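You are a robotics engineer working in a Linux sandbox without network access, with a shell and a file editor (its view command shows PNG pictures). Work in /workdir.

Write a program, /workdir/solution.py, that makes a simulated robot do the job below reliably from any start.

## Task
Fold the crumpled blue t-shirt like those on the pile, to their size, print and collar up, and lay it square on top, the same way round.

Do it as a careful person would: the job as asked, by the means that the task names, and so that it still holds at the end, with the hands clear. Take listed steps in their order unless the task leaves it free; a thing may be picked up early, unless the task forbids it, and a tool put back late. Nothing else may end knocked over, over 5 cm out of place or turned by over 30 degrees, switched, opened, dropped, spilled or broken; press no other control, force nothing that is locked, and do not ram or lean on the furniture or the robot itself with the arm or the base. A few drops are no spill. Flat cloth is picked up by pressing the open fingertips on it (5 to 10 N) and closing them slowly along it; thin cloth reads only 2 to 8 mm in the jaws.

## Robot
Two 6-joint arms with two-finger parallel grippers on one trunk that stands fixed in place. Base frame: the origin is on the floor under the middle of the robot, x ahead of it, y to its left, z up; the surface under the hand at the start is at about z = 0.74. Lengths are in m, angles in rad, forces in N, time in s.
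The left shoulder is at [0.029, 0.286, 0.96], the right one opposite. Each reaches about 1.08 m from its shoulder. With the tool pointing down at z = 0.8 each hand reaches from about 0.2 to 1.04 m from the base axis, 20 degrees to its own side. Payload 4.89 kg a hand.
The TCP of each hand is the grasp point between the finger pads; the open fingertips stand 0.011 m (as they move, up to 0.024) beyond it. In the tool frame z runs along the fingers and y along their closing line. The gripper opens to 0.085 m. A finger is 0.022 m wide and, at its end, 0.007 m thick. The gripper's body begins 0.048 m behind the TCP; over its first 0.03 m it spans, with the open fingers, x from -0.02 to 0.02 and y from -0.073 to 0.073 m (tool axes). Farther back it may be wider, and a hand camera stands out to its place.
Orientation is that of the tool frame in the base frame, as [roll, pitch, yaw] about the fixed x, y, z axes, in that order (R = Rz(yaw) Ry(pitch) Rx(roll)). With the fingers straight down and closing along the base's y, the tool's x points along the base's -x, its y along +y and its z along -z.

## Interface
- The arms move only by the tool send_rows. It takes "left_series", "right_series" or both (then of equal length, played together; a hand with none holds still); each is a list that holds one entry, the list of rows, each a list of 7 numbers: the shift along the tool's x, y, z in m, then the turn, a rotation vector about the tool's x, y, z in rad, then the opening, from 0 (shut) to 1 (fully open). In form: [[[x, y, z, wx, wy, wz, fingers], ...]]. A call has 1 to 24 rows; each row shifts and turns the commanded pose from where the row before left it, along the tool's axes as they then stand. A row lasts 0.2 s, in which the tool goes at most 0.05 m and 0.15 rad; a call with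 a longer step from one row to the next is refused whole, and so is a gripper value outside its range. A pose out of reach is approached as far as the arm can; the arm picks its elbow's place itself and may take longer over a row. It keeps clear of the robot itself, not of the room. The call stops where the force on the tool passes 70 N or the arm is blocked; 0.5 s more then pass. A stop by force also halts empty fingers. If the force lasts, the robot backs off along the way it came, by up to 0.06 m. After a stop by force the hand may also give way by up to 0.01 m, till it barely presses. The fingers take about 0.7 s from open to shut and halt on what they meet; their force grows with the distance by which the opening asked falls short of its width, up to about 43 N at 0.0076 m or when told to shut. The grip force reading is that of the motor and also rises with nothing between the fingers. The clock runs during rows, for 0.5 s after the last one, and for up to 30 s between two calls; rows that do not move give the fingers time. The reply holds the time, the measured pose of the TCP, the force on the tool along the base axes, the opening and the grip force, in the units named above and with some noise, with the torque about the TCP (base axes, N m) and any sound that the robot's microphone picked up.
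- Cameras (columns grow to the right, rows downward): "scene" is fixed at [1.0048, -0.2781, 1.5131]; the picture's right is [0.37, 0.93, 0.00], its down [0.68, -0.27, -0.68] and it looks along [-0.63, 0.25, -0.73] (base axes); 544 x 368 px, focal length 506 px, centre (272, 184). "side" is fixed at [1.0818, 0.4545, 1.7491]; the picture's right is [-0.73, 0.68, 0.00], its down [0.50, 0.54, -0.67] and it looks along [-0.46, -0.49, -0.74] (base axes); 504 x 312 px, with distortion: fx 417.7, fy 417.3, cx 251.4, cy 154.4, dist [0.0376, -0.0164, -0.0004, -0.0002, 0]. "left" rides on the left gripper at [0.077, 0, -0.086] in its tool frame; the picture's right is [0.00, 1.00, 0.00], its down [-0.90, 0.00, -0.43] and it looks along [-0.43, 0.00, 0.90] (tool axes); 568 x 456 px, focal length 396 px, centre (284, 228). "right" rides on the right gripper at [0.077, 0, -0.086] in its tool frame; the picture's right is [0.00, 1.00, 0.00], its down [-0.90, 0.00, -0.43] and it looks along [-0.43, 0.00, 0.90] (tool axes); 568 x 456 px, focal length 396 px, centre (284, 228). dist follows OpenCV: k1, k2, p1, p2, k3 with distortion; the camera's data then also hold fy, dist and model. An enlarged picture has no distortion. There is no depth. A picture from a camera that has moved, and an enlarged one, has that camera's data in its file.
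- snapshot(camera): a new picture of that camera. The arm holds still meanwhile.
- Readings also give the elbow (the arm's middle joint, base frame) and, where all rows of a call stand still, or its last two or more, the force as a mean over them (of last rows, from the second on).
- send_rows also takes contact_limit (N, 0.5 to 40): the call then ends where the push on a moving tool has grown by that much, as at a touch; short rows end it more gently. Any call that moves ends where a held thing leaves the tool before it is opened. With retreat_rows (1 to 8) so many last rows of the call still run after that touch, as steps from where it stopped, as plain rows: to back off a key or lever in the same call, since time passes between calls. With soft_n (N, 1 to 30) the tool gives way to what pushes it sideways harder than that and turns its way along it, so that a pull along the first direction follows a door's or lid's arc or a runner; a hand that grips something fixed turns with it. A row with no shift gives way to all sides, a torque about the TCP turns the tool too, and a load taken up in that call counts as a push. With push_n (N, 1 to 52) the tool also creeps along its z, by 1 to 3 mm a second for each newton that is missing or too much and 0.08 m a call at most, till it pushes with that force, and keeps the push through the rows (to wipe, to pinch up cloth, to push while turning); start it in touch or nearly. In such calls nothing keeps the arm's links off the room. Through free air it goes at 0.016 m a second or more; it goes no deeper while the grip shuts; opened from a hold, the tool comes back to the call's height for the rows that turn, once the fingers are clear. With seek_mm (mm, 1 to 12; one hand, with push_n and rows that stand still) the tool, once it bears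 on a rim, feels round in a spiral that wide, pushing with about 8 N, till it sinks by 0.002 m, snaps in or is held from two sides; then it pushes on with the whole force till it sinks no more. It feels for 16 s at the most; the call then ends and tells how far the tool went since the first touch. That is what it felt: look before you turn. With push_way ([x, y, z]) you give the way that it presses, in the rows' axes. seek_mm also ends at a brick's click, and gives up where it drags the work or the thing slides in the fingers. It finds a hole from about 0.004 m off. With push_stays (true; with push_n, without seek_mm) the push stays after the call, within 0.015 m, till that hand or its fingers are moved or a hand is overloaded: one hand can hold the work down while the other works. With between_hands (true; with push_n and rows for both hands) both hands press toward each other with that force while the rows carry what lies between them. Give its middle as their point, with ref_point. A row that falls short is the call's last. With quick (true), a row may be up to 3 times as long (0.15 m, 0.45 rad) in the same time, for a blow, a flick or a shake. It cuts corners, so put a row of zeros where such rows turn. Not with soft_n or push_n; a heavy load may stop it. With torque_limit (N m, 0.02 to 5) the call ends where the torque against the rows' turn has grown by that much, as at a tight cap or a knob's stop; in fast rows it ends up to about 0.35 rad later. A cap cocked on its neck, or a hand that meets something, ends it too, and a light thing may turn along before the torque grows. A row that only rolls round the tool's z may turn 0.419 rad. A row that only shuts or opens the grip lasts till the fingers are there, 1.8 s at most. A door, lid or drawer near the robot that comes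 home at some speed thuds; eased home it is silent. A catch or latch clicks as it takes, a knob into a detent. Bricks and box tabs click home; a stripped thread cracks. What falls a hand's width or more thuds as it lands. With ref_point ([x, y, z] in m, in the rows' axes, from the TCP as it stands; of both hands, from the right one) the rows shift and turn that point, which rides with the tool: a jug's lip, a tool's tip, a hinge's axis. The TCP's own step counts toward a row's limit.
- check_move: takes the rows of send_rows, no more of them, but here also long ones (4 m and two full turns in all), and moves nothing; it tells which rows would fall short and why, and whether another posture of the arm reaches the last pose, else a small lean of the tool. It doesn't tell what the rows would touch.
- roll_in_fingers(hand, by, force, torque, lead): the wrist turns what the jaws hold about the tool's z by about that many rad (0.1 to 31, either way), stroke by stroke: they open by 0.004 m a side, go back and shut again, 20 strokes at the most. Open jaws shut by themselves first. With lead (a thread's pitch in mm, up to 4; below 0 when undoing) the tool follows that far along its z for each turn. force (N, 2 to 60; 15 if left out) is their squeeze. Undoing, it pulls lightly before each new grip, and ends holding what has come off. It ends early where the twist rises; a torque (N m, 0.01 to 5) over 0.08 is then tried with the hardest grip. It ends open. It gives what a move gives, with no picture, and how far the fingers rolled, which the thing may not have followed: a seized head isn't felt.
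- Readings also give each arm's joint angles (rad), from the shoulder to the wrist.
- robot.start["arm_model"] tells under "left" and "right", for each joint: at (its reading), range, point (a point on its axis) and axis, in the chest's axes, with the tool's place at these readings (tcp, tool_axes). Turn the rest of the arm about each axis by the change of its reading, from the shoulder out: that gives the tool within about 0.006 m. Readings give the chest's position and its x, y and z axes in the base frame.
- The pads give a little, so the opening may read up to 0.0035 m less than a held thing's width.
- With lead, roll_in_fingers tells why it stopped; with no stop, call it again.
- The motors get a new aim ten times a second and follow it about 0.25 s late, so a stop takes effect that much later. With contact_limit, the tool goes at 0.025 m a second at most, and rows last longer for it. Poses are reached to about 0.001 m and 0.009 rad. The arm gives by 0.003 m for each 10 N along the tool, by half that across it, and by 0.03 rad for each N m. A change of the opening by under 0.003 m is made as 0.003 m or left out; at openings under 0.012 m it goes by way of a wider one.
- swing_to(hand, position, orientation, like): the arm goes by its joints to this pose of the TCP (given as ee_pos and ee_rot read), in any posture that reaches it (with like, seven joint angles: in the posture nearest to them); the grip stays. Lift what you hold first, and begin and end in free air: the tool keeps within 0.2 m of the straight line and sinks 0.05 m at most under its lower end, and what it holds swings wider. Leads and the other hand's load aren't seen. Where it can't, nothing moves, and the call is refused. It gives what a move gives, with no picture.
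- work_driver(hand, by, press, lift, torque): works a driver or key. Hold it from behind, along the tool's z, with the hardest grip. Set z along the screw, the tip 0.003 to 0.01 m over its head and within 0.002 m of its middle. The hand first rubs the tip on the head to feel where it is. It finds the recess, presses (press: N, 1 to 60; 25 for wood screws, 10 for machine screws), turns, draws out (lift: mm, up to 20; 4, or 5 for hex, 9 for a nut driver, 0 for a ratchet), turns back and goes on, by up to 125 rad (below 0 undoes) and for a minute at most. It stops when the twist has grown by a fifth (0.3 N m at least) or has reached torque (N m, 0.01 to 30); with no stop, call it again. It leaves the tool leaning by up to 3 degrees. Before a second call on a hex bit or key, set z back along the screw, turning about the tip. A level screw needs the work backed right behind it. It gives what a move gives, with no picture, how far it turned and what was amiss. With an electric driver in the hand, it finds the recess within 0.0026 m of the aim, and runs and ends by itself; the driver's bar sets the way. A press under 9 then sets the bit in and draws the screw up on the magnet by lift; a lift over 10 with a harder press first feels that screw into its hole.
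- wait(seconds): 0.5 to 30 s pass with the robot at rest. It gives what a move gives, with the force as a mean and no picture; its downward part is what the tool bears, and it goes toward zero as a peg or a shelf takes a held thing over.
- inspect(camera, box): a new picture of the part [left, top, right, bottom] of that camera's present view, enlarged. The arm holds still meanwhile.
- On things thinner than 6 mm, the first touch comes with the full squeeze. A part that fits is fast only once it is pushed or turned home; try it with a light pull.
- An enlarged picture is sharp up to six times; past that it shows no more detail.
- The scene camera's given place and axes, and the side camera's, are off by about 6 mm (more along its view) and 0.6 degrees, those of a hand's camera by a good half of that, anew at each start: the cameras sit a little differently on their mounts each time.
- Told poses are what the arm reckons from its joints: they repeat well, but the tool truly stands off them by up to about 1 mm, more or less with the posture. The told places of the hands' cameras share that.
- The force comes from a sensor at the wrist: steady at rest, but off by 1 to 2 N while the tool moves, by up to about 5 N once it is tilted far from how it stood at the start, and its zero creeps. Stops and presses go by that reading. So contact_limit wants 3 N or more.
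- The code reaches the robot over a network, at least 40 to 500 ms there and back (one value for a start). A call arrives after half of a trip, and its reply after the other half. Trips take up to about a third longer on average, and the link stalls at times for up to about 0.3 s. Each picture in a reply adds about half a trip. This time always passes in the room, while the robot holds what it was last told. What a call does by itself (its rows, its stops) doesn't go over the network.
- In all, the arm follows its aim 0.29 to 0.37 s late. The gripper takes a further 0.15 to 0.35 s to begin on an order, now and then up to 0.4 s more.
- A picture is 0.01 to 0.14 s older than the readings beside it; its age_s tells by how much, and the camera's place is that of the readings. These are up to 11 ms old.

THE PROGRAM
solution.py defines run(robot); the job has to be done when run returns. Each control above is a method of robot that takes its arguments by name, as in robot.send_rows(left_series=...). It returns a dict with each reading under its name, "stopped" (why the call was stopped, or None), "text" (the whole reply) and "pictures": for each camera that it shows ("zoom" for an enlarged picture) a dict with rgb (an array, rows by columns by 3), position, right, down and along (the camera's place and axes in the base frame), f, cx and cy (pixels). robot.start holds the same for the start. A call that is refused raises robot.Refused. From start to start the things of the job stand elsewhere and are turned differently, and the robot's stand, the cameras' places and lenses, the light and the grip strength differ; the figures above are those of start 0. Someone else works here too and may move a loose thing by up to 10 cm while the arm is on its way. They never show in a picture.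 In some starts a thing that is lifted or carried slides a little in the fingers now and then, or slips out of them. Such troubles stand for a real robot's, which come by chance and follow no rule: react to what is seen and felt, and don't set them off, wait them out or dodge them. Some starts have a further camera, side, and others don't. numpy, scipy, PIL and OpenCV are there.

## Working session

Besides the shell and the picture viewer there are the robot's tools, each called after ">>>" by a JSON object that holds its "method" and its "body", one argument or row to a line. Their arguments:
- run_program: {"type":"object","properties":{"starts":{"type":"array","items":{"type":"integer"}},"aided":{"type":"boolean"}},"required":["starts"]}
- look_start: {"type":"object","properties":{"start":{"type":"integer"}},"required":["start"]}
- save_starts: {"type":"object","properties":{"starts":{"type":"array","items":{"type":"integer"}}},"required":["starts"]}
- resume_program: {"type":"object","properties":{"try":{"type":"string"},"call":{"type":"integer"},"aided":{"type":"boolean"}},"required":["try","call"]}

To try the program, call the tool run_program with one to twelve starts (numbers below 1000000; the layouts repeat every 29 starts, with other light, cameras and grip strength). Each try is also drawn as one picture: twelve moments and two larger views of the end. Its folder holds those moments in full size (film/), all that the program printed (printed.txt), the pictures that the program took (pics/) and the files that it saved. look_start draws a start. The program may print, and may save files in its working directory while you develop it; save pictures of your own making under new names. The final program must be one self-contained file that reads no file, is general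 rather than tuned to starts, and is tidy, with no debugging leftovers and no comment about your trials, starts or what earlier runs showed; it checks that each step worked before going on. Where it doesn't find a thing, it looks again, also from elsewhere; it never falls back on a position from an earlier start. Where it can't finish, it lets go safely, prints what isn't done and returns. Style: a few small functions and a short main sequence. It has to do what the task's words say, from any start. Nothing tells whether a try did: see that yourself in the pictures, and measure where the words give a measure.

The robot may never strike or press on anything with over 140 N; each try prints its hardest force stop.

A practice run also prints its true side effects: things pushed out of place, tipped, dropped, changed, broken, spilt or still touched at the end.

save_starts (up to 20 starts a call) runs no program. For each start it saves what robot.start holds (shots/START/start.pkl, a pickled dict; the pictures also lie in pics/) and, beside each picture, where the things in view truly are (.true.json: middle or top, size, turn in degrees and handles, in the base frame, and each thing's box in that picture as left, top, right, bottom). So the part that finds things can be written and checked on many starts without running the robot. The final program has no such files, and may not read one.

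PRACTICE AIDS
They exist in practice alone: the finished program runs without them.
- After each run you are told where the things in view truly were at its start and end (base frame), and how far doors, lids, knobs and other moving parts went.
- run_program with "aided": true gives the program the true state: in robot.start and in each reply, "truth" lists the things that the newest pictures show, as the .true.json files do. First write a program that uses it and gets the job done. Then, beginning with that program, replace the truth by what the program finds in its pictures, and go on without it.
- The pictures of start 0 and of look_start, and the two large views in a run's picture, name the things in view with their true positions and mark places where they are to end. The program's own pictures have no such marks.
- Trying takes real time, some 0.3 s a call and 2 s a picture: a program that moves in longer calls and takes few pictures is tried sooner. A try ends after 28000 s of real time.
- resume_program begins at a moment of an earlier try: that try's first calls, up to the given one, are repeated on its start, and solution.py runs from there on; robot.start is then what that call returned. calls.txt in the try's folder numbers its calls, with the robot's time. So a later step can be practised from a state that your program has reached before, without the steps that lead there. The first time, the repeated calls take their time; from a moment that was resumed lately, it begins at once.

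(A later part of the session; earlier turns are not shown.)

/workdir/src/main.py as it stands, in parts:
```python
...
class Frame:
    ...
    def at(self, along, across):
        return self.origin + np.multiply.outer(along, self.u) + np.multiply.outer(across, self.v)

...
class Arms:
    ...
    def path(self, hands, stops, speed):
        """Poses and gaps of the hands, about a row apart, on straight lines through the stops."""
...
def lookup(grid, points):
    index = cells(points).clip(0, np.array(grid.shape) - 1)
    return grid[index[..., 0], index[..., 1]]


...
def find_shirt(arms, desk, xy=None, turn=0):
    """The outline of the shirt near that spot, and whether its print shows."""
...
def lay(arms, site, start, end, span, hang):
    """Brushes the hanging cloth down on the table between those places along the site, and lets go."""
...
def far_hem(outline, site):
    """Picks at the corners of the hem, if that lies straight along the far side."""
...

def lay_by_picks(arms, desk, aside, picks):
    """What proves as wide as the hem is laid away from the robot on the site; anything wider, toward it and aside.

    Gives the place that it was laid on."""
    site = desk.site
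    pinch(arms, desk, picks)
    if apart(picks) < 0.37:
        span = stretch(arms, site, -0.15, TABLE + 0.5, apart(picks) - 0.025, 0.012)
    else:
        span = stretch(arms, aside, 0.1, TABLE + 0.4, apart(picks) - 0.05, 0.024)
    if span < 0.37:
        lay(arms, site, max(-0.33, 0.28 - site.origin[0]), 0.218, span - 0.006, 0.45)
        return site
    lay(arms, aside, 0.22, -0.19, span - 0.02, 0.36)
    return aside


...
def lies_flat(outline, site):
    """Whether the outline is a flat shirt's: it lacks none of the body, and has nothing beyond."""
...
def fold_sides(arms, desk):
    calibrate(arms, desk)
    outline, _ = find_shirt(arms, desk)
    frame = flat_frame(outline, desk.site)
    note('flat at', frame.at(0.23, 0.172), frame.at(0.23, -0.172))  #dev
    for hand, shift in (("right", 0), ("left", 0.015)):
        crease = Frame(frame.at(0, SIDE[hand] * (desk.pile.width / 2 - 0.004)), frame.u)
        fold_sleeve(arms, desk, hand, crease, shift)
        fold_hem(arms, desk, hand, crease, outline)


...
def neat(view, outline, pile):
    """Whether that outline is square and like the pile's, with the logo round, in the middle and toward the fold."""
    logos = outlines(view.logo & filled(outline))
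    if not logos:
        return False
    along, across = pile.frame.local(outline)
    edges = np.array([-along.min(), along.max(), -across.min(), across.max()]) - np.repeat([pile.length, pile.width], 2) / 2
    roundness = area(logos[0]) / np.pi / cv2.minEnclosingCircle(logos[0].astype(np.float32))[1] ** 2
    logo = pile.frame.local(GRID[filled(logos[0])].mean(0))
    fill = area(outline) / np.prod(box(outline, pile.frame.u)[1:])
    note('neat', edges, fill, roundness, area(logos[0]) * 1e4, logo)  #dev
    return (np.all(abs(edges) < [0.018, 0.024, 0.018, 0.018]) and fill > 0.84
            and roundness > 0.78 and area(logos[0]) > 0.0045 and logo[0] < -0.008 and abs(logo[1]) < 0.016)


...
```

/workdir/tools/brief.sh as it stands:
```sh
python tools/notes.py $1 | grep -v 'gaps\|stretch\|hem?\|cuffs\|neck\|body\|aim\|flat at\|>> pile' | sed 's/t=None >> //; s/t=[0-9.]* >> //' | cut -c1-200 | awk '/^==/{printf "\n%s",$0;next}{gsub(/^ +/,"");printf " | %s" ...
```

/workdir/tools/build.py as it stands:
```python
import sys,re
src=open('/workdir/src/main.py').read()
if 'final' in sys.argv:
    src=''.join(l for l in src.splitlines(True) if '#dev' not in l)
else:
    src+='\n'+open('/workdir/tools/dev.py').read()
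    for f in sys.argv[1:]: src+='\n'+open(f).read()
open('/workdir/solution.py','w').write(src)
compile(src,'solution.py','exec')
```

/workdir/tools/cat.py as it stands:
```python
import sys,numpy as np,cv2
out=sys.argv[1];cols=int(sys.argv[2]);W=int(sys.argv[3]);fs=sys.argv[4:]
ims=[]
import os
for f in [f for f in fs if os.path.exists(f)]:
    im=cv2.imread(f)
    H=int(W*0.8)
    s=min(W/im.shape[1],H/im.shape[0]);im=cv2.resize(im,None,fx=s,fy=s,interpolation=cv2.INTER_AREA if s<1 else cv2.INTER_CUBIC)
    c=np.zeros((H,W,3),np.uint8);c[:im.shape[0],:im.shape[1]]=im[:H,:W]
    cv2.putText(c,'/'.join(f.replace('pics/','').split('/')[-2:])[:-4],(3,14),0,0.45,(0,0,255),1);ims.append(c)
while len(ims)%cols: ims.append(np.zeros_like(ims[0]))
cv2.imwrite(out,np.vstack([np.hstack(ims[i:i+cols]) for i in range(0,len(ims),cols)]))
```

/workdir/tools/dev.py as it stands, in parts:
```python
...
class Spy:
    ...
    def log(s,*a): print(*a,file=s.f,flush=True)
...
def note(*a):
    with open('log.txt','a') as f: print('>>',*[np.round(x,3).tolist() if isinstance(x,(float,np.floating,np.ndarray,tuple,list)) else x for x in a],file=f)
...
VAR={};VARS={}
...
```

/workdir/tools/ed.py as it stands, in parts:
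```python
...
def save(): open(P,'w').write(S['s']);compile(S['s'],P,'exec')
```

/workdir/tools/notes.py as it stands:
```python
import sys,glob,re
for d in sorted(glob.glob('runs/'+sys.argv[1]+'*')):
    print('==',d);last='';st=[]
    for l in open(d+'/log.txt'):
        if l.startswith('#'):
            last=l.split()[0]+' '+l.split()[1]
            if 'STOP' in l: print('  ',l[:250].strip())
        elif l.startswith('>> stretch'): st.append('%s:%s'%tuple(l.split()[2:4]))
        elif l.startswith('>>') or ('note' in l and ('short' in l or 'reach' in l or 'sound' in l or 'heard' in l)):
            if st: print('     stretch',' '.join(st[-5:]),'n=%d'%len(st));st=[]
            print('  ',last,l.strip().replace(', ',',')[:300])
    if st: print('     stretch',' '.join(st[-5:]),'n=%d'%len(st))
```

```bash
cd /workdir && cat > /tmp/e.py <<'E'
import sys;sys.path.insert(0,'tools');from ed import *
rep('''        lay(arms, site, max(-0.33, 0.28 - site.origin[0]), 0.218, span - 0.006, 0.45)
''','''        lay(arms, site, touchdown(desk), 0.218, span - 0.006, 0.45)
''')
rep('''def lay_by_picks(''','''def touchdown(desk):
    """Where along the site the collar is to meet the table. Dragged in over slanting edges, the shoulders would bunch."""
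    cornered = not lookup(desk.top, desk.site.at(-0.24, np.array([0.24, -0.24]))).all()
    return max(-0.26 if cornered else -0.33, 0.28 - desk.site.origin[0])


def lay_by_picks(''')
rep("desk.pile.width / 2 - 0.004","desk.pile.width / 2 - 0.003")
rep("[0.018, 0.024, 0.018, 0.018]","[0.018, 0.024, 0.022, 0.022]")
save()
E
python /tmp/e.py && cat > src/x.py <<'E'
VAR.update(snap=0)
ATTEMPTS=1
_spread=spread
def touchdown(desk): return max(VAR.get('td',-0.26),0.28-desk.site.origin[0])
def spread(arms,desk,xy,swaps):
    _spread(arms,desk,xy,swaps)
    for td in (-0.33,-0.22,-0.26):
        VAR['td']=td;note('TD',td)
        outline,_=find_shirt(arms,desk)
        with suppress(Missed): lay_by_picks(arms,desk,desk.site,far_hem(outline,desk.site))
        outline,_=find_shirt(arms,desk);lies_flat(outline,desk.site)
E
python tools/build.py src/x.py
```

```text
(no output)
```

>>> {"method": "run_program", "body": {
  "starts": [167,196,225,254,180,113]
}}

```text
start 167: the program ran to its end; ended at 409 s after 169 calls; force stops 0; side effects: none; picture: runs/046_start167/film.png
truly, at the start (base frame, m): blue t-shirt middle [0.843, 0.167, 0.766], its own corners (two of the hem, then the upper outer ends) [[0.787, 0.187, 0.746], [0.838, 0.204, 0.742], [0.828, 0.136, 0.741], [0.94, 0.276, 0.747]], the middle of its top edge [0.899, 0.169, 0.742], 20% lying open; folded blue t-shirt middle [0.616, -0.104, 0.771], turned -123.0 degrees; folded blue t-shirt middle [0.617, -0.107, 0.75], turned -125.0 degrees
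truly, at the end (base frame, m): blue t-shirt middle [0.603, -0.096, 0.796], its own corners (two of the hem, then the upper outer ends) [[0.74, -0.14, 0.789], [0.65, -0.196, 0.794], [0.536, -0.138, 0.791], [0.615, 0.005, 0.791]], the middle of its top edge [0.696, -0.173, 0.786], 29% lying open

start 196: the program ran to its end; ended at 352 s after 155 calls; force stops 0; side effects: none; picture: runs/046_start196/film.png
truly, at the start (base frame, m): blue t-shirt middle [0.843, 0.167, 0.766], its own corners (two of the hem, then the upper outer ends) [[0.787, 0.187, 0.746], [0.838, 0.204, 0.742], [0.828, 0.136, 0.741], [0.94, 0.276, 0.747]], the middle of its top edge [0.899, 0.169, 0.742], 20% lying open; folded blue t-shirt middle [0.616, -0.104, 0.771], turned -123.0 degrees; folded blue t-shirt middle [0.617, -0.107, 0.75], turned -125.0 degrees
truly, at the end (base frame, m): blue t-shirt middle [0.736, -0.25, 0.755], its own corners (two of the hem, then the upper outer ends) [[0.802, -0.143, 0.754], [0.867, -0.212, 0.753], [0.744, -0.284, 0.752], [0.619, -0.222, 0.742]], the middle of its top edge [0.84, -0.196, 0.752], 26% lying open
the shirt is not folded neatly
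not done: the shirt does not lie neatly folded on the pile

start 225: the program ran to its end; ended at 480 s after 212 calls; force stops 0; side effects: none; picture: runs/046_start225/film.png
truly, at the start (base frame, m): blue t-shirt middle [0.843, 0.167, 0.766], its own corners (two of the hem, then the upper outer ends) [[0.787, 0.187, 0.746], [0.838, 0.204, 0.742], [0.828, 0.136, 0.741], [0.94, 0.276, 0.747]], the middle of its top edge [0.899, 0.169, 0.742], 20% lying open; folded blue t-shirt middle [0.616, -0.104, 0.771], turned -123.0 degrees; folded blue t-shirt middle [0.617, -0.107, 0.75], turned -125.0 degrees
truly, at the end (base frame, m): blue t-shirt middle [0.597, -0.095, 0.795], its own corners (two of the hem, then the upper outer ends) [[0.723, -0.15, 0.795], [0.652, -0.195, 0.79], [0.539, -0.135, 0.791], [0.629, 0.023, 0.783]], the middle of its top edge [0.67, -0.188, 0.8], 27% lying open

start 254: the program ran to its end; ended at 284 s after 119 calls; force stops 0; side effects: none; picture: runs/046_start254/film.png
truly, at the start (base frame, m): blue t-shirt middle [0.843, 0.167, 0.766], its own corners (two of the hem, then the upper outer ends) [[0.787, 0.187, 0.746], [0.838, 0.204, 0.742], [0.828, 0.136, 0.741], [0.94, 0.276, 0.747]], the middle of its top edge [0.899, 0.169, 0.742], 20% lying open; folded blue t-shirt middle [0.616, -0.104, 0.771], turned -123.0 degrees; folded blue t-shirt middle [0.617, -0.107, 0.75], turned -125.0 degrees
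truly, at the end (base frame, m): blue t-shirt middle [0.588, -0.267, 0.752], its own corners (two of the hem, then the upper outer ends) [[0.744, -0.133, 0.747], [0.841, -0.34, 0.741], [0.535, -0.396, 0.741], [0.476, -0.158, 0.749]], the middle of its top edge [0.381, -0.286, 0.742], 60% lying open
the shirt does not lie flat
not done: the shirt does not lie neatly folded on the pile

start 180: the program ran to its end; ended at 365 s after 155 calls; force stops 0; side effects: none; picture: runs/046_start180/film.png
truly, at the start (base frame, m): blue t-shirt middle [0.716, -0.032, 0.766], its own corners (two of the hem, then the upper outer ends) [[0.656, -0.035, 0.746], [0.697, 0.0, 0.742], [0.713, -0.067, 0.741], [0.765, 0.105, 0.747]], the middle of its top edge [0.767, -0.01, 0.742], 20% lying open; folded blue t-shirt middle [0.839, -0.382, 0.771], turned -114.0 degrees; folded blue t-shirt middle [0.834, -0.383, 0.75], turned -117.0 degrees
truly, at the end (base frame, m): blue t-shirt middle [0.83, -0.375, 0.795], its own corners (two of the hem, then the upper outer ends) [[0.936, -0.415, 0.8], [0.923, -0.46, 0.796], [0.797, -0.41, 0.791], [0.849, -0.275, 0.79]], the middle of its top edge [0.94, -0.425, 0.801], 27% lying open

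start 113: the program ran to its end; ended at 468 s after 176 calls; force stops 0; side effects: none; picture: runs/046_start113/film.png
truly, at the start (base frame, m): blue t-shirt middle [0.778, -0.068, 0.766], its own corners (two of the hem, then the upper outer ends) [[0.719, -0.074, 0.746], [0.758, -0.037, 0.742], [0.778, -0.103, 0.741], [0.82, 0.072, 0.747]], the middle of its top edge [0.828, -0.043, 0.742], 20% lying open; folded blue t-shirt middle [0.728, -0.422, 0.771], turned -107.0 degrees
truly, at the end (base frame, m): blue t-shirt middle [0.715, -0.428, 0.797], its own corners (two of the hem, then the upper outer ends) [[0.834, -0.434, 0.809], [0.813, -0.502, 0.794], [0.677, -0.473, 0.79], [0.728, -0.333, 0.79]], the middle of its top edge [0.825, -0.47, 0.8], 26% lying open
```

```bash
cd /workdir && sh tools/brief.sh 046 | cut -c1-2000; python tools/cat.py view/a.png 7 275 $(ls runs/046_start{167,196,225,254}/d*.png | grep 'flat\|strip\|packet\|final');  python tools/cat.py view/b.png 7 275 $(ls runs/046_start{180,113}/d*.png | grep 'flat\|strip\|packet\|final')
```

```text
== runs/046_start113 | >> layout 34143 {'snap': 0} | #7 site [0.79,0.02] 1.023 berth [0.0,0.0] [0.724,-0.424] | #11 aside [0.02,0.03] 0.0 | #30 slant 0.267 -0.061 0.017 | #58 misfit 0.0 0.0 | #58 TD -0.33 | #74 misfit 0.0 0.0 | #74 TD -0.22 | #90 misfit 0.0 0.0 | #90 TD -0.26 | #105 misfit 0.0 0.0 | #120 hem out 0.059 | #134 hem out 0.061 | #141 strip 0.482 0.186 0.191 0.171 -2.684 | #152 packet 0.241 0.184 0.197 0.924 | #152 neat [0.002,0.002,-0.003,-0.008] 0.882 0.876 61.58 [-0.03,0.006] | #152 stand [-0.1,0.08] | #160 slid [0.017,-0.009] | #162 packet 0.241 0.185 0.197 0.925 | #162 neat [0.005,0.005,-0.003,-0.007] 0.877 0.876 61.58 [-0.03,0.006] | #170 neat [0.005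,0.008,-0.001,-0.003] 0.897 0.913 57.64 [-0.032,0.003] | #170 tips [0.012,0.008,0.009,0.008] | #176 back [-0.005,0.007] -26.017
== runs/046_start167 | >> layout 34039 {'snap': 0} | #7 site [0.65,-0.2] 0.985 berth [0.04,0.36] [0.849,0.172] | #18 aside [0.02,-0.02] 0.78 | #49 misfit 1.8 0.0 | #49 TD -0.33 | #67 misfit 0.0 0.0 | #67 TD -0.22 | #83 misfit 0.2 0.0 | #83 TD -0.26 | #99 misfit 0.0 0.0 | #114 hem out 0.041 | #128 hem out 0.066 | #135 strip 0.482 0.208 0.214 0.196 -0.177 | #146 packet 0.247 0.21 0.226 0.914 | #146 neat [0.005,0.005,0.004,0.006] 0.853 0.85 48.52 [-0.037,0.012] | #146 stand [0.0,0.0] | #148 packet 0.248 0.211 0.226 0.908 | #148 neat [0.006,0.006,0.006,0.005] 0.848 0.86 48.36 [-0.038,0.011] | #156 neat [0.004,0.007,0.008,0.007] 0.891 0.911 51.72 [-0.034,0.013] | #156 tips [0.016,0.01,0.007,0.008] | #163 back [0.024,0.01] -41.379 | #169 back [0.0,0.001] -40.601
== runs/046_start180 | >> layout 31240 {'snap': 0} | #7 site [0.78,0.01] 1.01 berth [0.0,0.0] [0.828,-0.379] | #11 aside [0.0,0.06] 0.0 | #42 misfit 0.0 0.0 | #42 TD -0.33 | #57 misfit 0.0 0.0 | #57 TD -0.22 | #72 misfit 0.0 0.0 | #72 TD -0.26 | #88 misfit 0.0 0.0 | #103 hem out 0.065 | #117 hem out 0.055 | #124 strip 0.489 0.188 0.193 0.179 -3.002 | #135 packet 0.235 0.194 0.198 0.928 | #135 neat [-0.001,-0.001,-0.004,-0.005] 0.913 0.864 52.9 [-0.032,0.007] | #135 stand [-0.19,-0.0] | #141 slid [0.017,-0.001] | #143 packet 0.236 0.194 0.198 0.924 | #143 neat [0.003,0.003,-0.003,-0.005] 0.903 0.846 52.98 [-0.033,0.007] | #151 neat [0.004,0.013,0.011,-0.005] 0.878 0.915 54.9 [-0.034,0.001] | #151 tips [0.016,0.006,0.007,0.011] | #155 back [-0.003,0.003] -22.834
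== runs/046_start196 | >> layout 35285 {'snap': 0} | #7 site [0.65,-0.2] 0.985 berth [0.04,0.36] [0.845,0.176] | #18 aside [0.02,-0.02] 0.78 | #49 misfit 4.44 0.0 | #49 TD -0.33 | #65 misfit 0.0 0.0 | #65 TD -0.22 | #82 misfit 0.0 0.0 | #82 TD -0.26 | #97 misfit 0.0 0.0 | #112 hem out 0.06 | #126 hem out 0.064 | #133 strip 0.484 0.186 0.213 0.18 -5.005 | #144 packet 0.24 0.197 0.208 0.913 | #144 neat [0.002,0.002,-0.008,-0.006] 0.868 0.672 41.26 [-0.047,-0.015] | #144 SETBACK Setback('the shirt is not folded neatly') | #155 back [0.0,0.0] -39.45
== runs/046_start225 | >> layout 34824 {'snap': 0} | #7 site [0.65,-0.2] 0.985 berth [0.04,0.36] [0.848,0.172] | #18 aside [0.02,-0.02] 0.78 | #40 slant 0.338 -0.002 0.036 | #53 slant 0.28 0.01 0.075 | #79 misfit 6.2 0.0 | #95 misfit 0.0 0.0 | #95 TD -0.33 | #111 misfit 0.0 0.0 | #111 TD -0.22 | #127 misfit 0.0 0.0 | #127 TD -0.26 | #143 misfit 0.0 0.0 | #158 hem out 0.058 | #172 hem out 0.062 | #179 strip 0.483 0.199 0.208 0.186 -4.958 | #190 packet 0.236 0.201 0.216 0.934 | #190 neat [0.001,0.001,-0.004,0.001] 0.871 0.882 51.52 [-0.037,-0.003] | #190 stand [0.0,0.0] | #192 packet 0.239 0.201 0.216 0.926 | #192 neat [0.002,0.002,-0.004,0.001] 0.865 0.883 51.64 [-0.038,-0.003] | #199 neat [0.003,0.011,-0.002,-0.003] 0.89 0.851 50.06 [-0.04,-0.005] | #199 tips [0.017,0.011,0.008,0.007] | #206 back [0.025,0.011] -46.848 | #212 back [-0.003,0.002] -46.736
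== runs/046_start254 | >> layout 34079 {'snap': 0} | #7 site [0.65,-0.21] 0.99 berth [0.04,0.36] [0.853,0.168] | #18 aside [0.01,-0.02] 0.78 | #39 slant 0.334 -0.003 0.019 | #53 misfit 16.68 0.0 | #67 misfit 12.52 0.0 | #81 misfit 6.68 0.0 | #94 misfit 7.32 0.0 | #108 misfit 28.92 0.0 | #108 SETBACK Setback('the shirt does not lie flat') | #119 back [0.0,-0.0] -35.229
```

View /workdir/view/a.png

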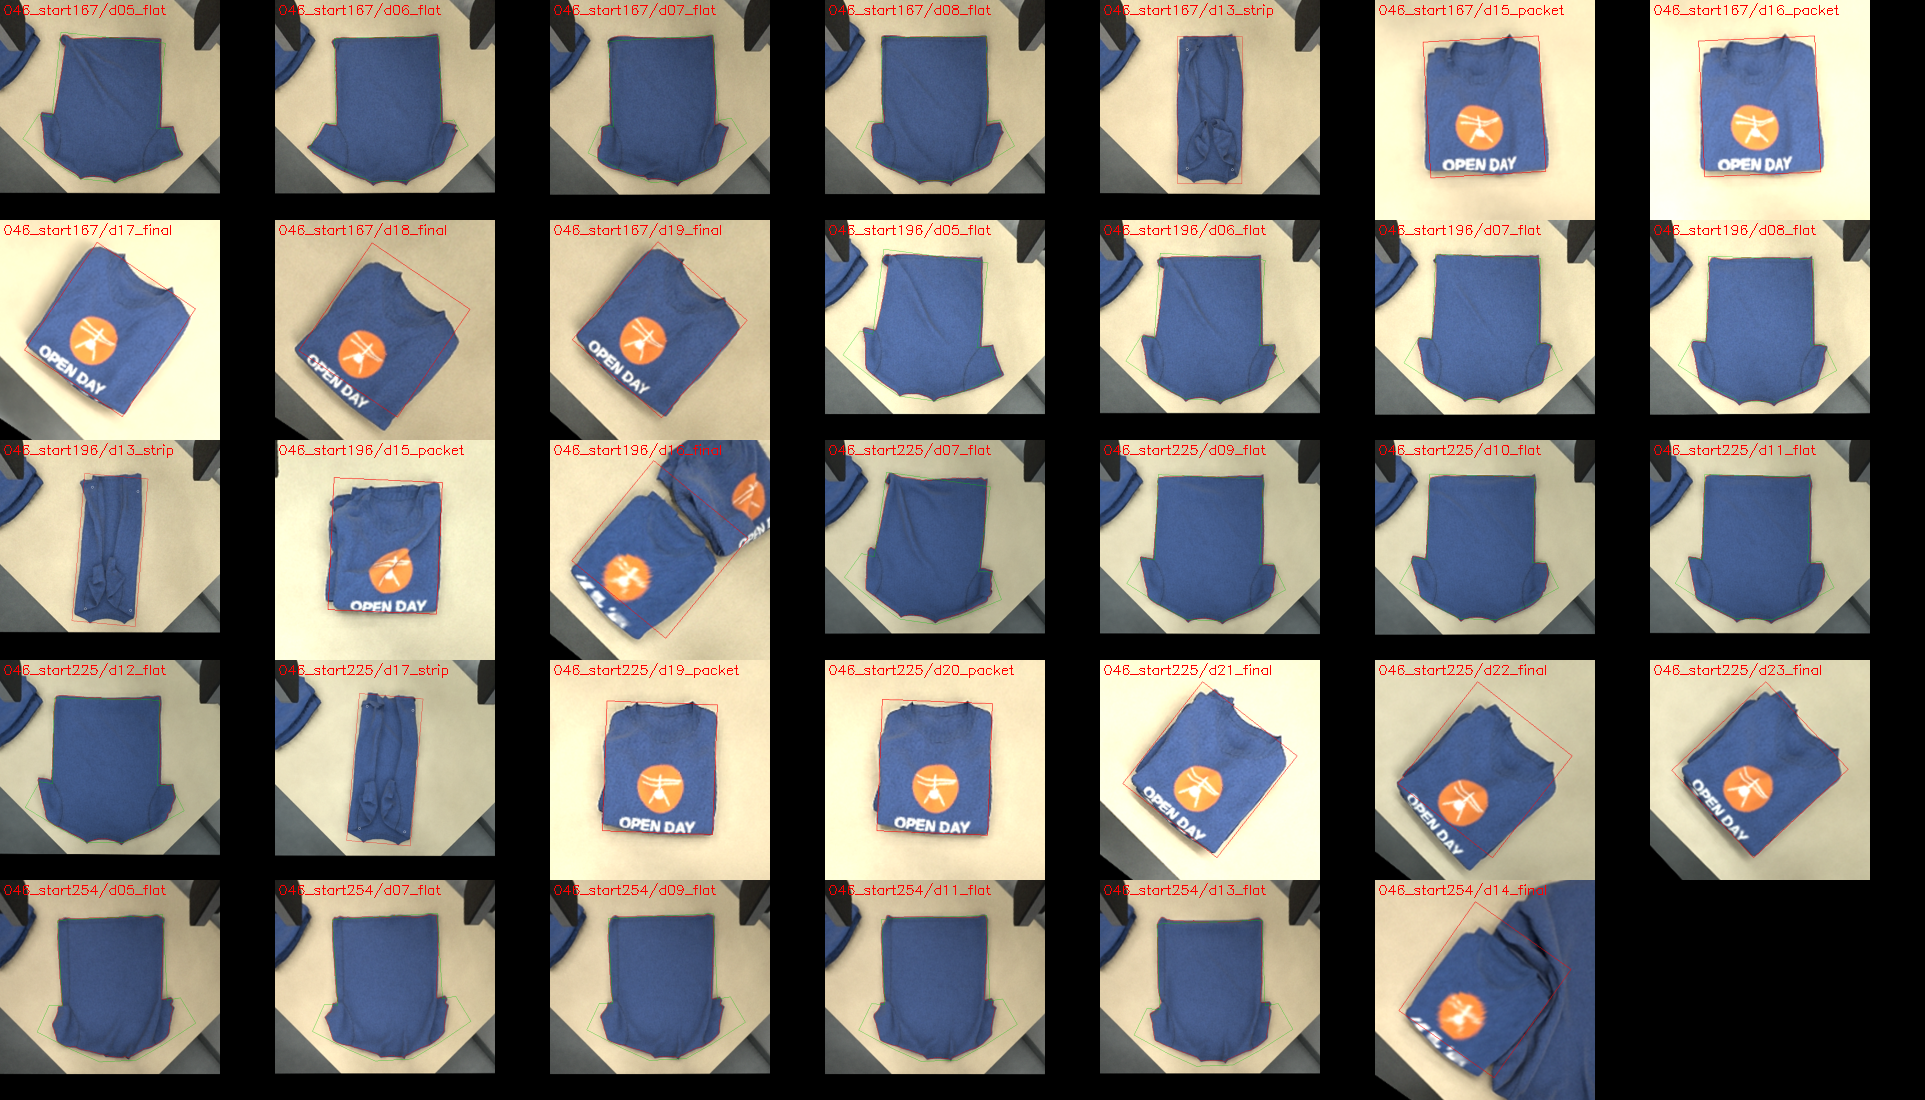

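View /workdir/view/b.png

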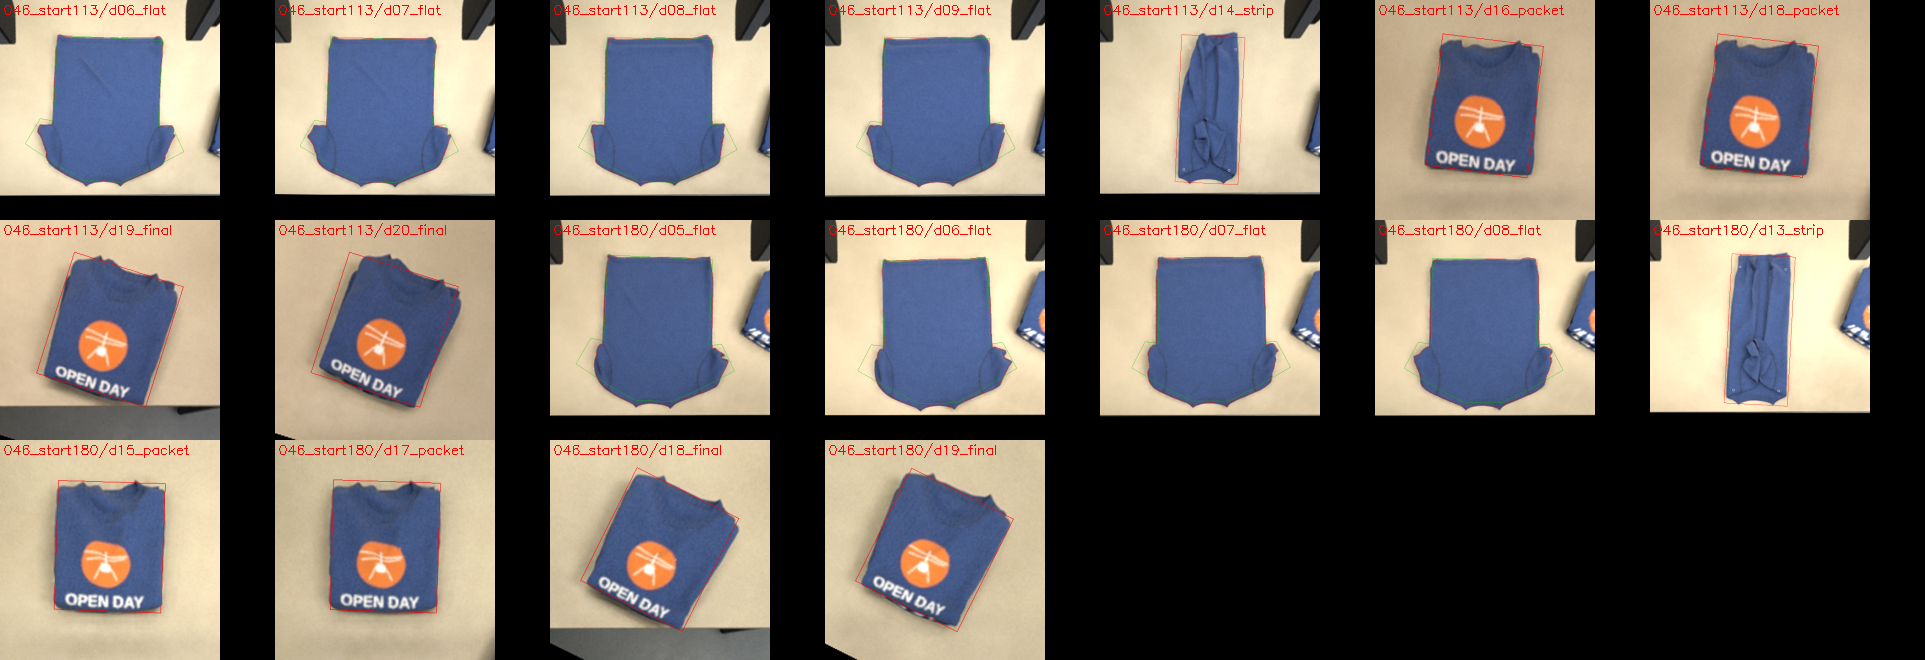

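```bash
cd /workdir && python - <<'E'
import glob,re
rows=[]
for d in sorted(glob.glob('runs/03[5-8]_*')+glob.glob('runs/04[456]_*')):
    L=[l for l in open(d+'/log.txt') if l.startswith('>>')]
    for i,l in enumerate(L):
        if l.startswith('>> flat at'):
            m=[x for x in L[:i] if x.startswith('>> misfit')][-1].split()[2:]
            res='ok';strip=''
            for x in L[i+1:]:
                if x.startswith('>> strip'): strip=' '.join(x.split()[2:5])
                if 'FORCED' in x: res='forced';break
                if 'SETBACK' in x: res=x[11:].strip();break
            att=sum('SETBACK' in x for x in L[:i])
            rows.append((max(map(float,m)),d[5:],att,strip,res))
for r in sorted(rows):
    if r[0]>0 or r[4] not in('ok','forced'): print(r)
print(sum(r[0]==0 for r in rows),sum(r[0]==0 and r[4] in('ok','forced') for r in rows))
E
grep -n "turned" runs/046_*/log.txt | head -20; sed -n '/>> strip/,/>> packet/p' runs/046_start196/log.txt | cut -c1-220
```

```text
>> strip 0.484 0.186 0.213 0.18 -5.005
#134 t=296.1 real=10/1139 send_rows [15]   L [0.4227, -0.1148, 0.773] F[0.2, -0.7, 0.4] gap 0.0467 0.1 | R [0.4209, -0.2637, 0.7743] F[-0.3, -0.2, 0.6] gap 0.0484 0.1
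#135 t=299.3 real=21/1160 send_rows [9] {'push_n': 7}  L [0.4478, -0.1177, 0.7671] F[-0.9, -1.2, 6.3] gap 0.002 22.6 | R [0.4464, -0.2662, 0.7665] F[0.3, 0.1, 8.6] gap 0.0036 21.8
>> gaps [2.0, 3.6]
#136 t=304.9 real=38/1197 send_rows [24]   L [0.8434, -0.1373, 0.7862] F[0.3, -1.2, 0.7] gap 0.002 21.4 | R [0.8353, -0.2916, 0.7853] F[-0.1, 0.1, 1.0] gap 0.0036 21.9
#137 t=306.4 real=9/1207 send_rows [1]   L [0.8434, -0.1374, 0.7863] F[0.9, -0.5, 0.3] gap 0.0281 0.0 | R [0.835, -0.2924, 0.7853] F[-0.3, -0.3, 0.1] gap 0.0276 0.1
#138 t=307.8 real=8/1215 send_rows [3]   L [0.8798, -0.1392, 0.7932] F[0.8, -0.9, 0.0] gap 0.0281 0.0 | R [0.8748, -0.2956, 0.7907] F[-0.6, -0.5, 0.3] gap 0.0276 0.0
#139 t=311.5 real=7/1222 send_rows [14]   L [0.7994, 0.2793, 1.1432] F[0.0, -0.8, 0.1] gap 0.0853 0.1 | R [0.4502, -0.3508, 1.0747] F[0.6, -0.4, 0.0] gap 0.0276 0.1
#140 t=None real=1/1223 snapshot  {'camera': 'left'}  
      note taken
#141 t=313.1 real=1/1224 send_rows [3]   L [0.7322, 0.1805, 1.144] F[-0.1, -0.4, 0.1] gap 0.0853 0.0 | R [0.4504, -0.4, 1.0742] F[0.0, 0.2, 0.1] gap 0.0276 0.0
#142 t=None real=1/1225 snapshot  {'camera': 'left'}  
      note taken
>> pile [0.855, 0.165] -39.45 0.235 0.222 0.771 [-0.038, 0.011]
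#143 t=316.5 real=3/1228 send_rows [9]   L [0.629, -0.1749, 1.1452] F[0.8, 0.1, -0.1] gap 0.0853 0.0 | R [0.4486, -0.6979, 1.0731] F[0.0, -0.2, 0.0] gap 0.0276 0.1
#144 t=None real=1/1229 snapshot  {'camera': 'left'}  
      note taken
>> body 0.197 0.225 -4.219 -0.956
>> packet 0.24 0.197 0.208 0.913Traceback (most recent call last):
  File "<stdin>", line 14, in <module>
ValueError: could not convert string to float: 'False'
```

```bash
cd /workdir && python - <<'E'
import glob,re
rows=[]
for d in sorted(glob.glob('runs/03[6-8]_*')+glob.glob('runs/04[456]_*')):
    L=[l for l in open(d+'/log.txt') if l.startswith('>>')]
    for i,l in enumerate(L):
        if l.startswith('>> flat at'):
            m=[x for x in L[:i] if x.startswith('>> misfit')][-1].split()[2:4]
            res='ok';strip='';g=''
            for j,x in enumerate(L[i+1:]):
                if x.startswith('>> strip'): strip=' '.join(x.split()[2:5]);g=L[i+j+2].strip()[3:] if 'gaps' in L[i+j+2] else ''
                if 'FORCED' in x: res='forced';break
                if 'SETBACK' in x: res=x[11:].strip();break
            att=sum('SETBACK' in x for x in L[:i])
            rows.append((max(map(float,m)),d[5:],'L%d'%(int(d.split('start')[1])%29),att,strip,g,res[9:40] or res))
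for r in sorted(rows): print(*r)
E
python tools/cat.py view/a.png 5 380 runs/046_start196/d{08_flat,09_side,10_side,11_side,12_side,13_strip,15_packet}.png runs/045_start51/d{27_strip,29_packet}.png runs/038_start138/d*_{strip,packet}.png
```

```text
0.0 036_start65 L7 0 0.476 0.209 0.219 gaps [2.4, 3.2]  does not lie square on the pil
0.0 036_start65 L7 1 0.477 0.209 0.221  n row 9 (left hand): the force 
0.0 036_start65 L7 2 0.476 0.21 0.217 gaps [3.2, 4.1] ok
0.0 036_start66 L8 0 0.491 0.207 0.222 gaps [39.4, 48.0] n row 3 (right hand): the force
0.0 036_start67 L9 0 0.485 0.202 0.213 gaps [62.5, 4.3]  slipped out of the left hand
0.0 036_start68 L10 0 0.483 0.213 0.221 gaps [2.4, 2.7] ok
0.0 036_start69 L11 0 0.478 0.203 0.214 gaps [2.9, 3.2]  does not lie square on the pil
0.0 036_start69 L11 2 0.485 0.211 0.219 gaps [1.9, 3.2] ok
0.0 036_start70 L12 0 0.485 0.192 0.205 gaps [3.6, 4.0] ok
0.0 036_start71 L13 0 0.484 0.212 0.225 gaps [4.0, 2.0]  does not lie square on the pil
0.0 036_start71 L13 2 0.472 0.205 0.212 gaps [3.6, 2.3]  does not lie square on the pil
0.0 036_start73 L15 0 0.483 0.204 0.213 gaps [2.0, 4.8]  is not folded neatly
0.0 036_start73 L15 1 0.492 0.205 0.218 gaps [2.8, 3.2] ok
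0.0 036_start76 L18 1 0.494 0.212 0.221 gaps [2.5, 2.9] ok
0.0 037_start78 L20 0 0.489 0.194 0.202 gaps [4.8, 3.6] ok
0.0 037_start79 L21 0 0.481 0.19 0.2 gaps [3.6, 2.7] ok
0.0 037_start81 L23 0 0.485 0.197 0.21 gaps [1.9, 2.4] ok
0.0 037_start82 L24 0 0.481 0.194 0.214 gaps [2.9, 4.4] ok
0.0 037_start83 L25 0 0.479 0.19 0.204 gaps [2.7, 3.9] ok
0.0 037_start84 L26 0 0.486 0.197 0.204 gaps [1.9, 6.4] ok
0.0 037_start85 L27 0 0.484 0.193 0.208 gaps [3.6, 2.7] ok
0.0 037_start86 L28 0 0.484 0.199 0.206 gaps [2.3, 2.3] ok
0.0 037_start87 L0 0 0.483 0.197 0.204 gaps [2.9, 4.0] ok
0.0 037_start88 L1 0 0.482 0.2 0.218 gaps [3.5, 3.2]  does not lie square on the pil
0.0 037_start89 L2 0 0.488 0.195 0.203 gaps [2.8, 3.2] ok
0.0 038_start101 L14 0 0.481 0.221 0.234  the sides are not folded straig
0.0 038_start102 L15 0 0.482 0.199 0.206 gaps [2.5, 3.6] the shirt is not folded neatly'
0.0 038_start109 L22 0 0.477 0.185 0.198  the sides are not folded straig
0.0 038_start117 L1 0 0.481 0.215 0.23  the sides are not folded straig
0.0 038_start117 L1 1 0.479 0.186 0.196 gaps [2.8, 2.8] ok
0.0 038_start124 L8 0 0.474 0.199 0.209 gaps [3.2, 4.3] the shirt does not lie square o
0.0 038_start130 L14 0 0.486 0.191 0.204 gaps [3.5, 2.4] ok
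0.0 038_start138 L22 0 0.485 0.201 0.219 gaps [1.1, 2.2] the shirt is not folded neatly'
0.0 038_start146 L1 0 0.479 0.215 0.227 gaps [2.5, 3.6] the shirt does not lie square o
0.0 038_start90 L3 0 0.49 0.201 0.21 gaps [2.0, 2.4] ok
0.0 038_start92 L5 0 0.492 0.201 0.208 gaps [2.9, 2.4] ok
0.0 038_start93 L6 0 0.483 0.203 0.21 gaps [2.3, 2.0] ok
0.0 038_start95 L8 0 0.486 0.196 0.201 gaps [6.5, 4.6] ok
0.0 044_start147 L2 0 0.477 0.194 0.205 gaps [3.2, 3.2] forced
0.0 044_start147 L2 1 0.479 0.195 0.203 gaps [4.4, 6.0] ok
0.0 044_start148 L3 0 0.487 0.198 0.21 gaps [2.4, 2.4] forced
0.0 044_start148 L3 2 0.483 0.197 0.207 gaps [3.2, 3.5] ok
0.0 044_start149 L4 0 0.483 0.207 0.216 gaps [2.0, 2.4] forced
0.0 044_start150 L5 0 0.487 0.208 0.217 gaps [3.1, 2.9] forced
0.0 044_start150 L5 1 0.488 0.208 0.216 gaps [1.9, 2.4] ok
0.0 044_start151 L6 0 0.487 0.203 0.213 gaps [2.4, 3.3] forced
0.0 044_start151 L6 1 0.475 0.21 0.223 gaps [3.5, 5.9] the shirt is not folded neatly'
0.0 044_start152 L7 0 0.482 0.202 0.208  forced
0.0 044_start152 L7 1 0.485 0.209 0.226 gaps [2.3, 2.9] the shirt is not folded neatly'
0.0 044_start153 L8 0 0.479 0.199 0.212 gaps [2.0, 3.6] forced
0.0 044_start153 L8 1 0.477 0.193 0.202 gaps [3.2, 3.6] the shirt is not folded neatly'
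0.0 044_start153 L8 2 0.477 0.194 0.203 gaps [2.3, 3.2] ok
0.0 044_start154 L9 0 0.479 0.197 0.205 gaps [2.4, 6.4] forced
0.0 044_start155 L10 0 0.48 0.198 0.207 gaps [2.5, 3.5] forced
0.0 044_start155 L10 3 0.474 0.2 0.206 gaps [2.5, 11.2] ok
0.0 044_start156 L11 0 0.489 0.207 0.214 gaps [2.9, 2.9] forced
0.0 044_start156 L11 3 0.483 0.207 0.218 gaps [7.2, 4.0] ok
0.0 044_start157 L12 0 0.485 0.198 0.204  forced
0.0 044_start157 L12 1 0.478 0.223 0.233  the sides are not folded straig
0.0 044_start157 L12 2 0.476 0.226 0.236  the sides are not folded straig
0.0 044_start159 L14 0 0.485 0.211 0.222  forced
0.0 044_start159 L14 3 0.477 0.201 0.208 gaps [2.1, 3.9] ok
0.0 045_start100 L13 0 0.481 0.18 0.189  the sides are not folded straig
0.0 045_start105 L18 0 0.484 0.203 0.214 gaps [3.2, 3.2] ok
0.0 045_start119 L3 0 0.489 0.197 0.206 gaps [2.0, 2.4] ok
0.0 045_start122 L6 0 0.479 0.196 0.204 gaps [2.3, 4.3] ok
0.0 045_start175 L1 0 0.487 0.201 0.21 gaps [2.5, 3.6] ok
0.0 045_start182 L8 0 0.483 0.194 0.201 gaps [3.2, 2.9] ok
0.0 045_start188 L14 0 0.483 0.199 0.208 gaps [1.9, 6.1] ok
0.0 045_start51 L22 0 0.471 0.186 0.204  the sides are not folded straig
0.0 045_start51 L22 2 0.474 0.2 0.207 gaps [2.1, 7.1] the shirt does not lie square o
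0.0 045_start91 L4 0 0.477 0.196 0.205 gaps [2.3, 3.4] ok
0.0 045_start94 L7 0 0.476 0.198 0.207 gaps [2.4, 4.0] ok
0.0 045_start98 L11 0 0.479 0.194 0.204 gaps [3.1, 4.7] a corner of the shirt sticks ou
0.0 045_start98 L11 1 0.48 0.199 0.215 gaps [4.7, 3.1] ok
0.0 045_start99 L12 0 0.484 0.201 0.206 gaps [2.0, 4.3] the shirt does not lie square o
0.0 046_start113 L26 0 0.482 0.186 0.191 gaps [3.6, 3.6] ok
0.0 046_start167 L22 0 0.482 0.208 0.214 gaps [2.4, 4.0] ok
0.0 046_start180 L6 0 0.489 0.188 0.193 gaps [1.5, 2.2] ok
0.0 046_start196 L22 0 0.484 0.186 0.213 gaps [2.0, 3.6] the shirt is not folded neatly'
0.0 046_start225 L22 0 0.483 0.199 0.208 gaps [3.3, 6.4] ok
0.04 036_start74 L16 0 0.485 0.196 0.203  n row 9 (right hand): the force
0.08 044_start149 L4 3 0.483 0.196 0.21 gaps [2.9, 2.9] ok
0.12 036_start76 L18 0 0.496 0.212 0.219 gaps [61.2, 2.5]  slipped out of the left hand
0.92 045_start99 L12 1 0.468 0.187 0.206 gaps [1.5, 4.1] the shirt is not folded neatly'
1.4 044_start154 L9 1 0.472 0.193 0.205 gaps [2.4, 4.3] ok
4.72 044_start151 L6 2 0.468 0.201 0.217 gaps [2.9, 3.3] ok
5.56 045_start51 L22 1 0.472 0.203 0.225 gaps [2.3, 3.9] the shirt is not folded neatly'
6.72 036_start72 L14 0 0.456 0.194 0.205   are not folded straight
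```

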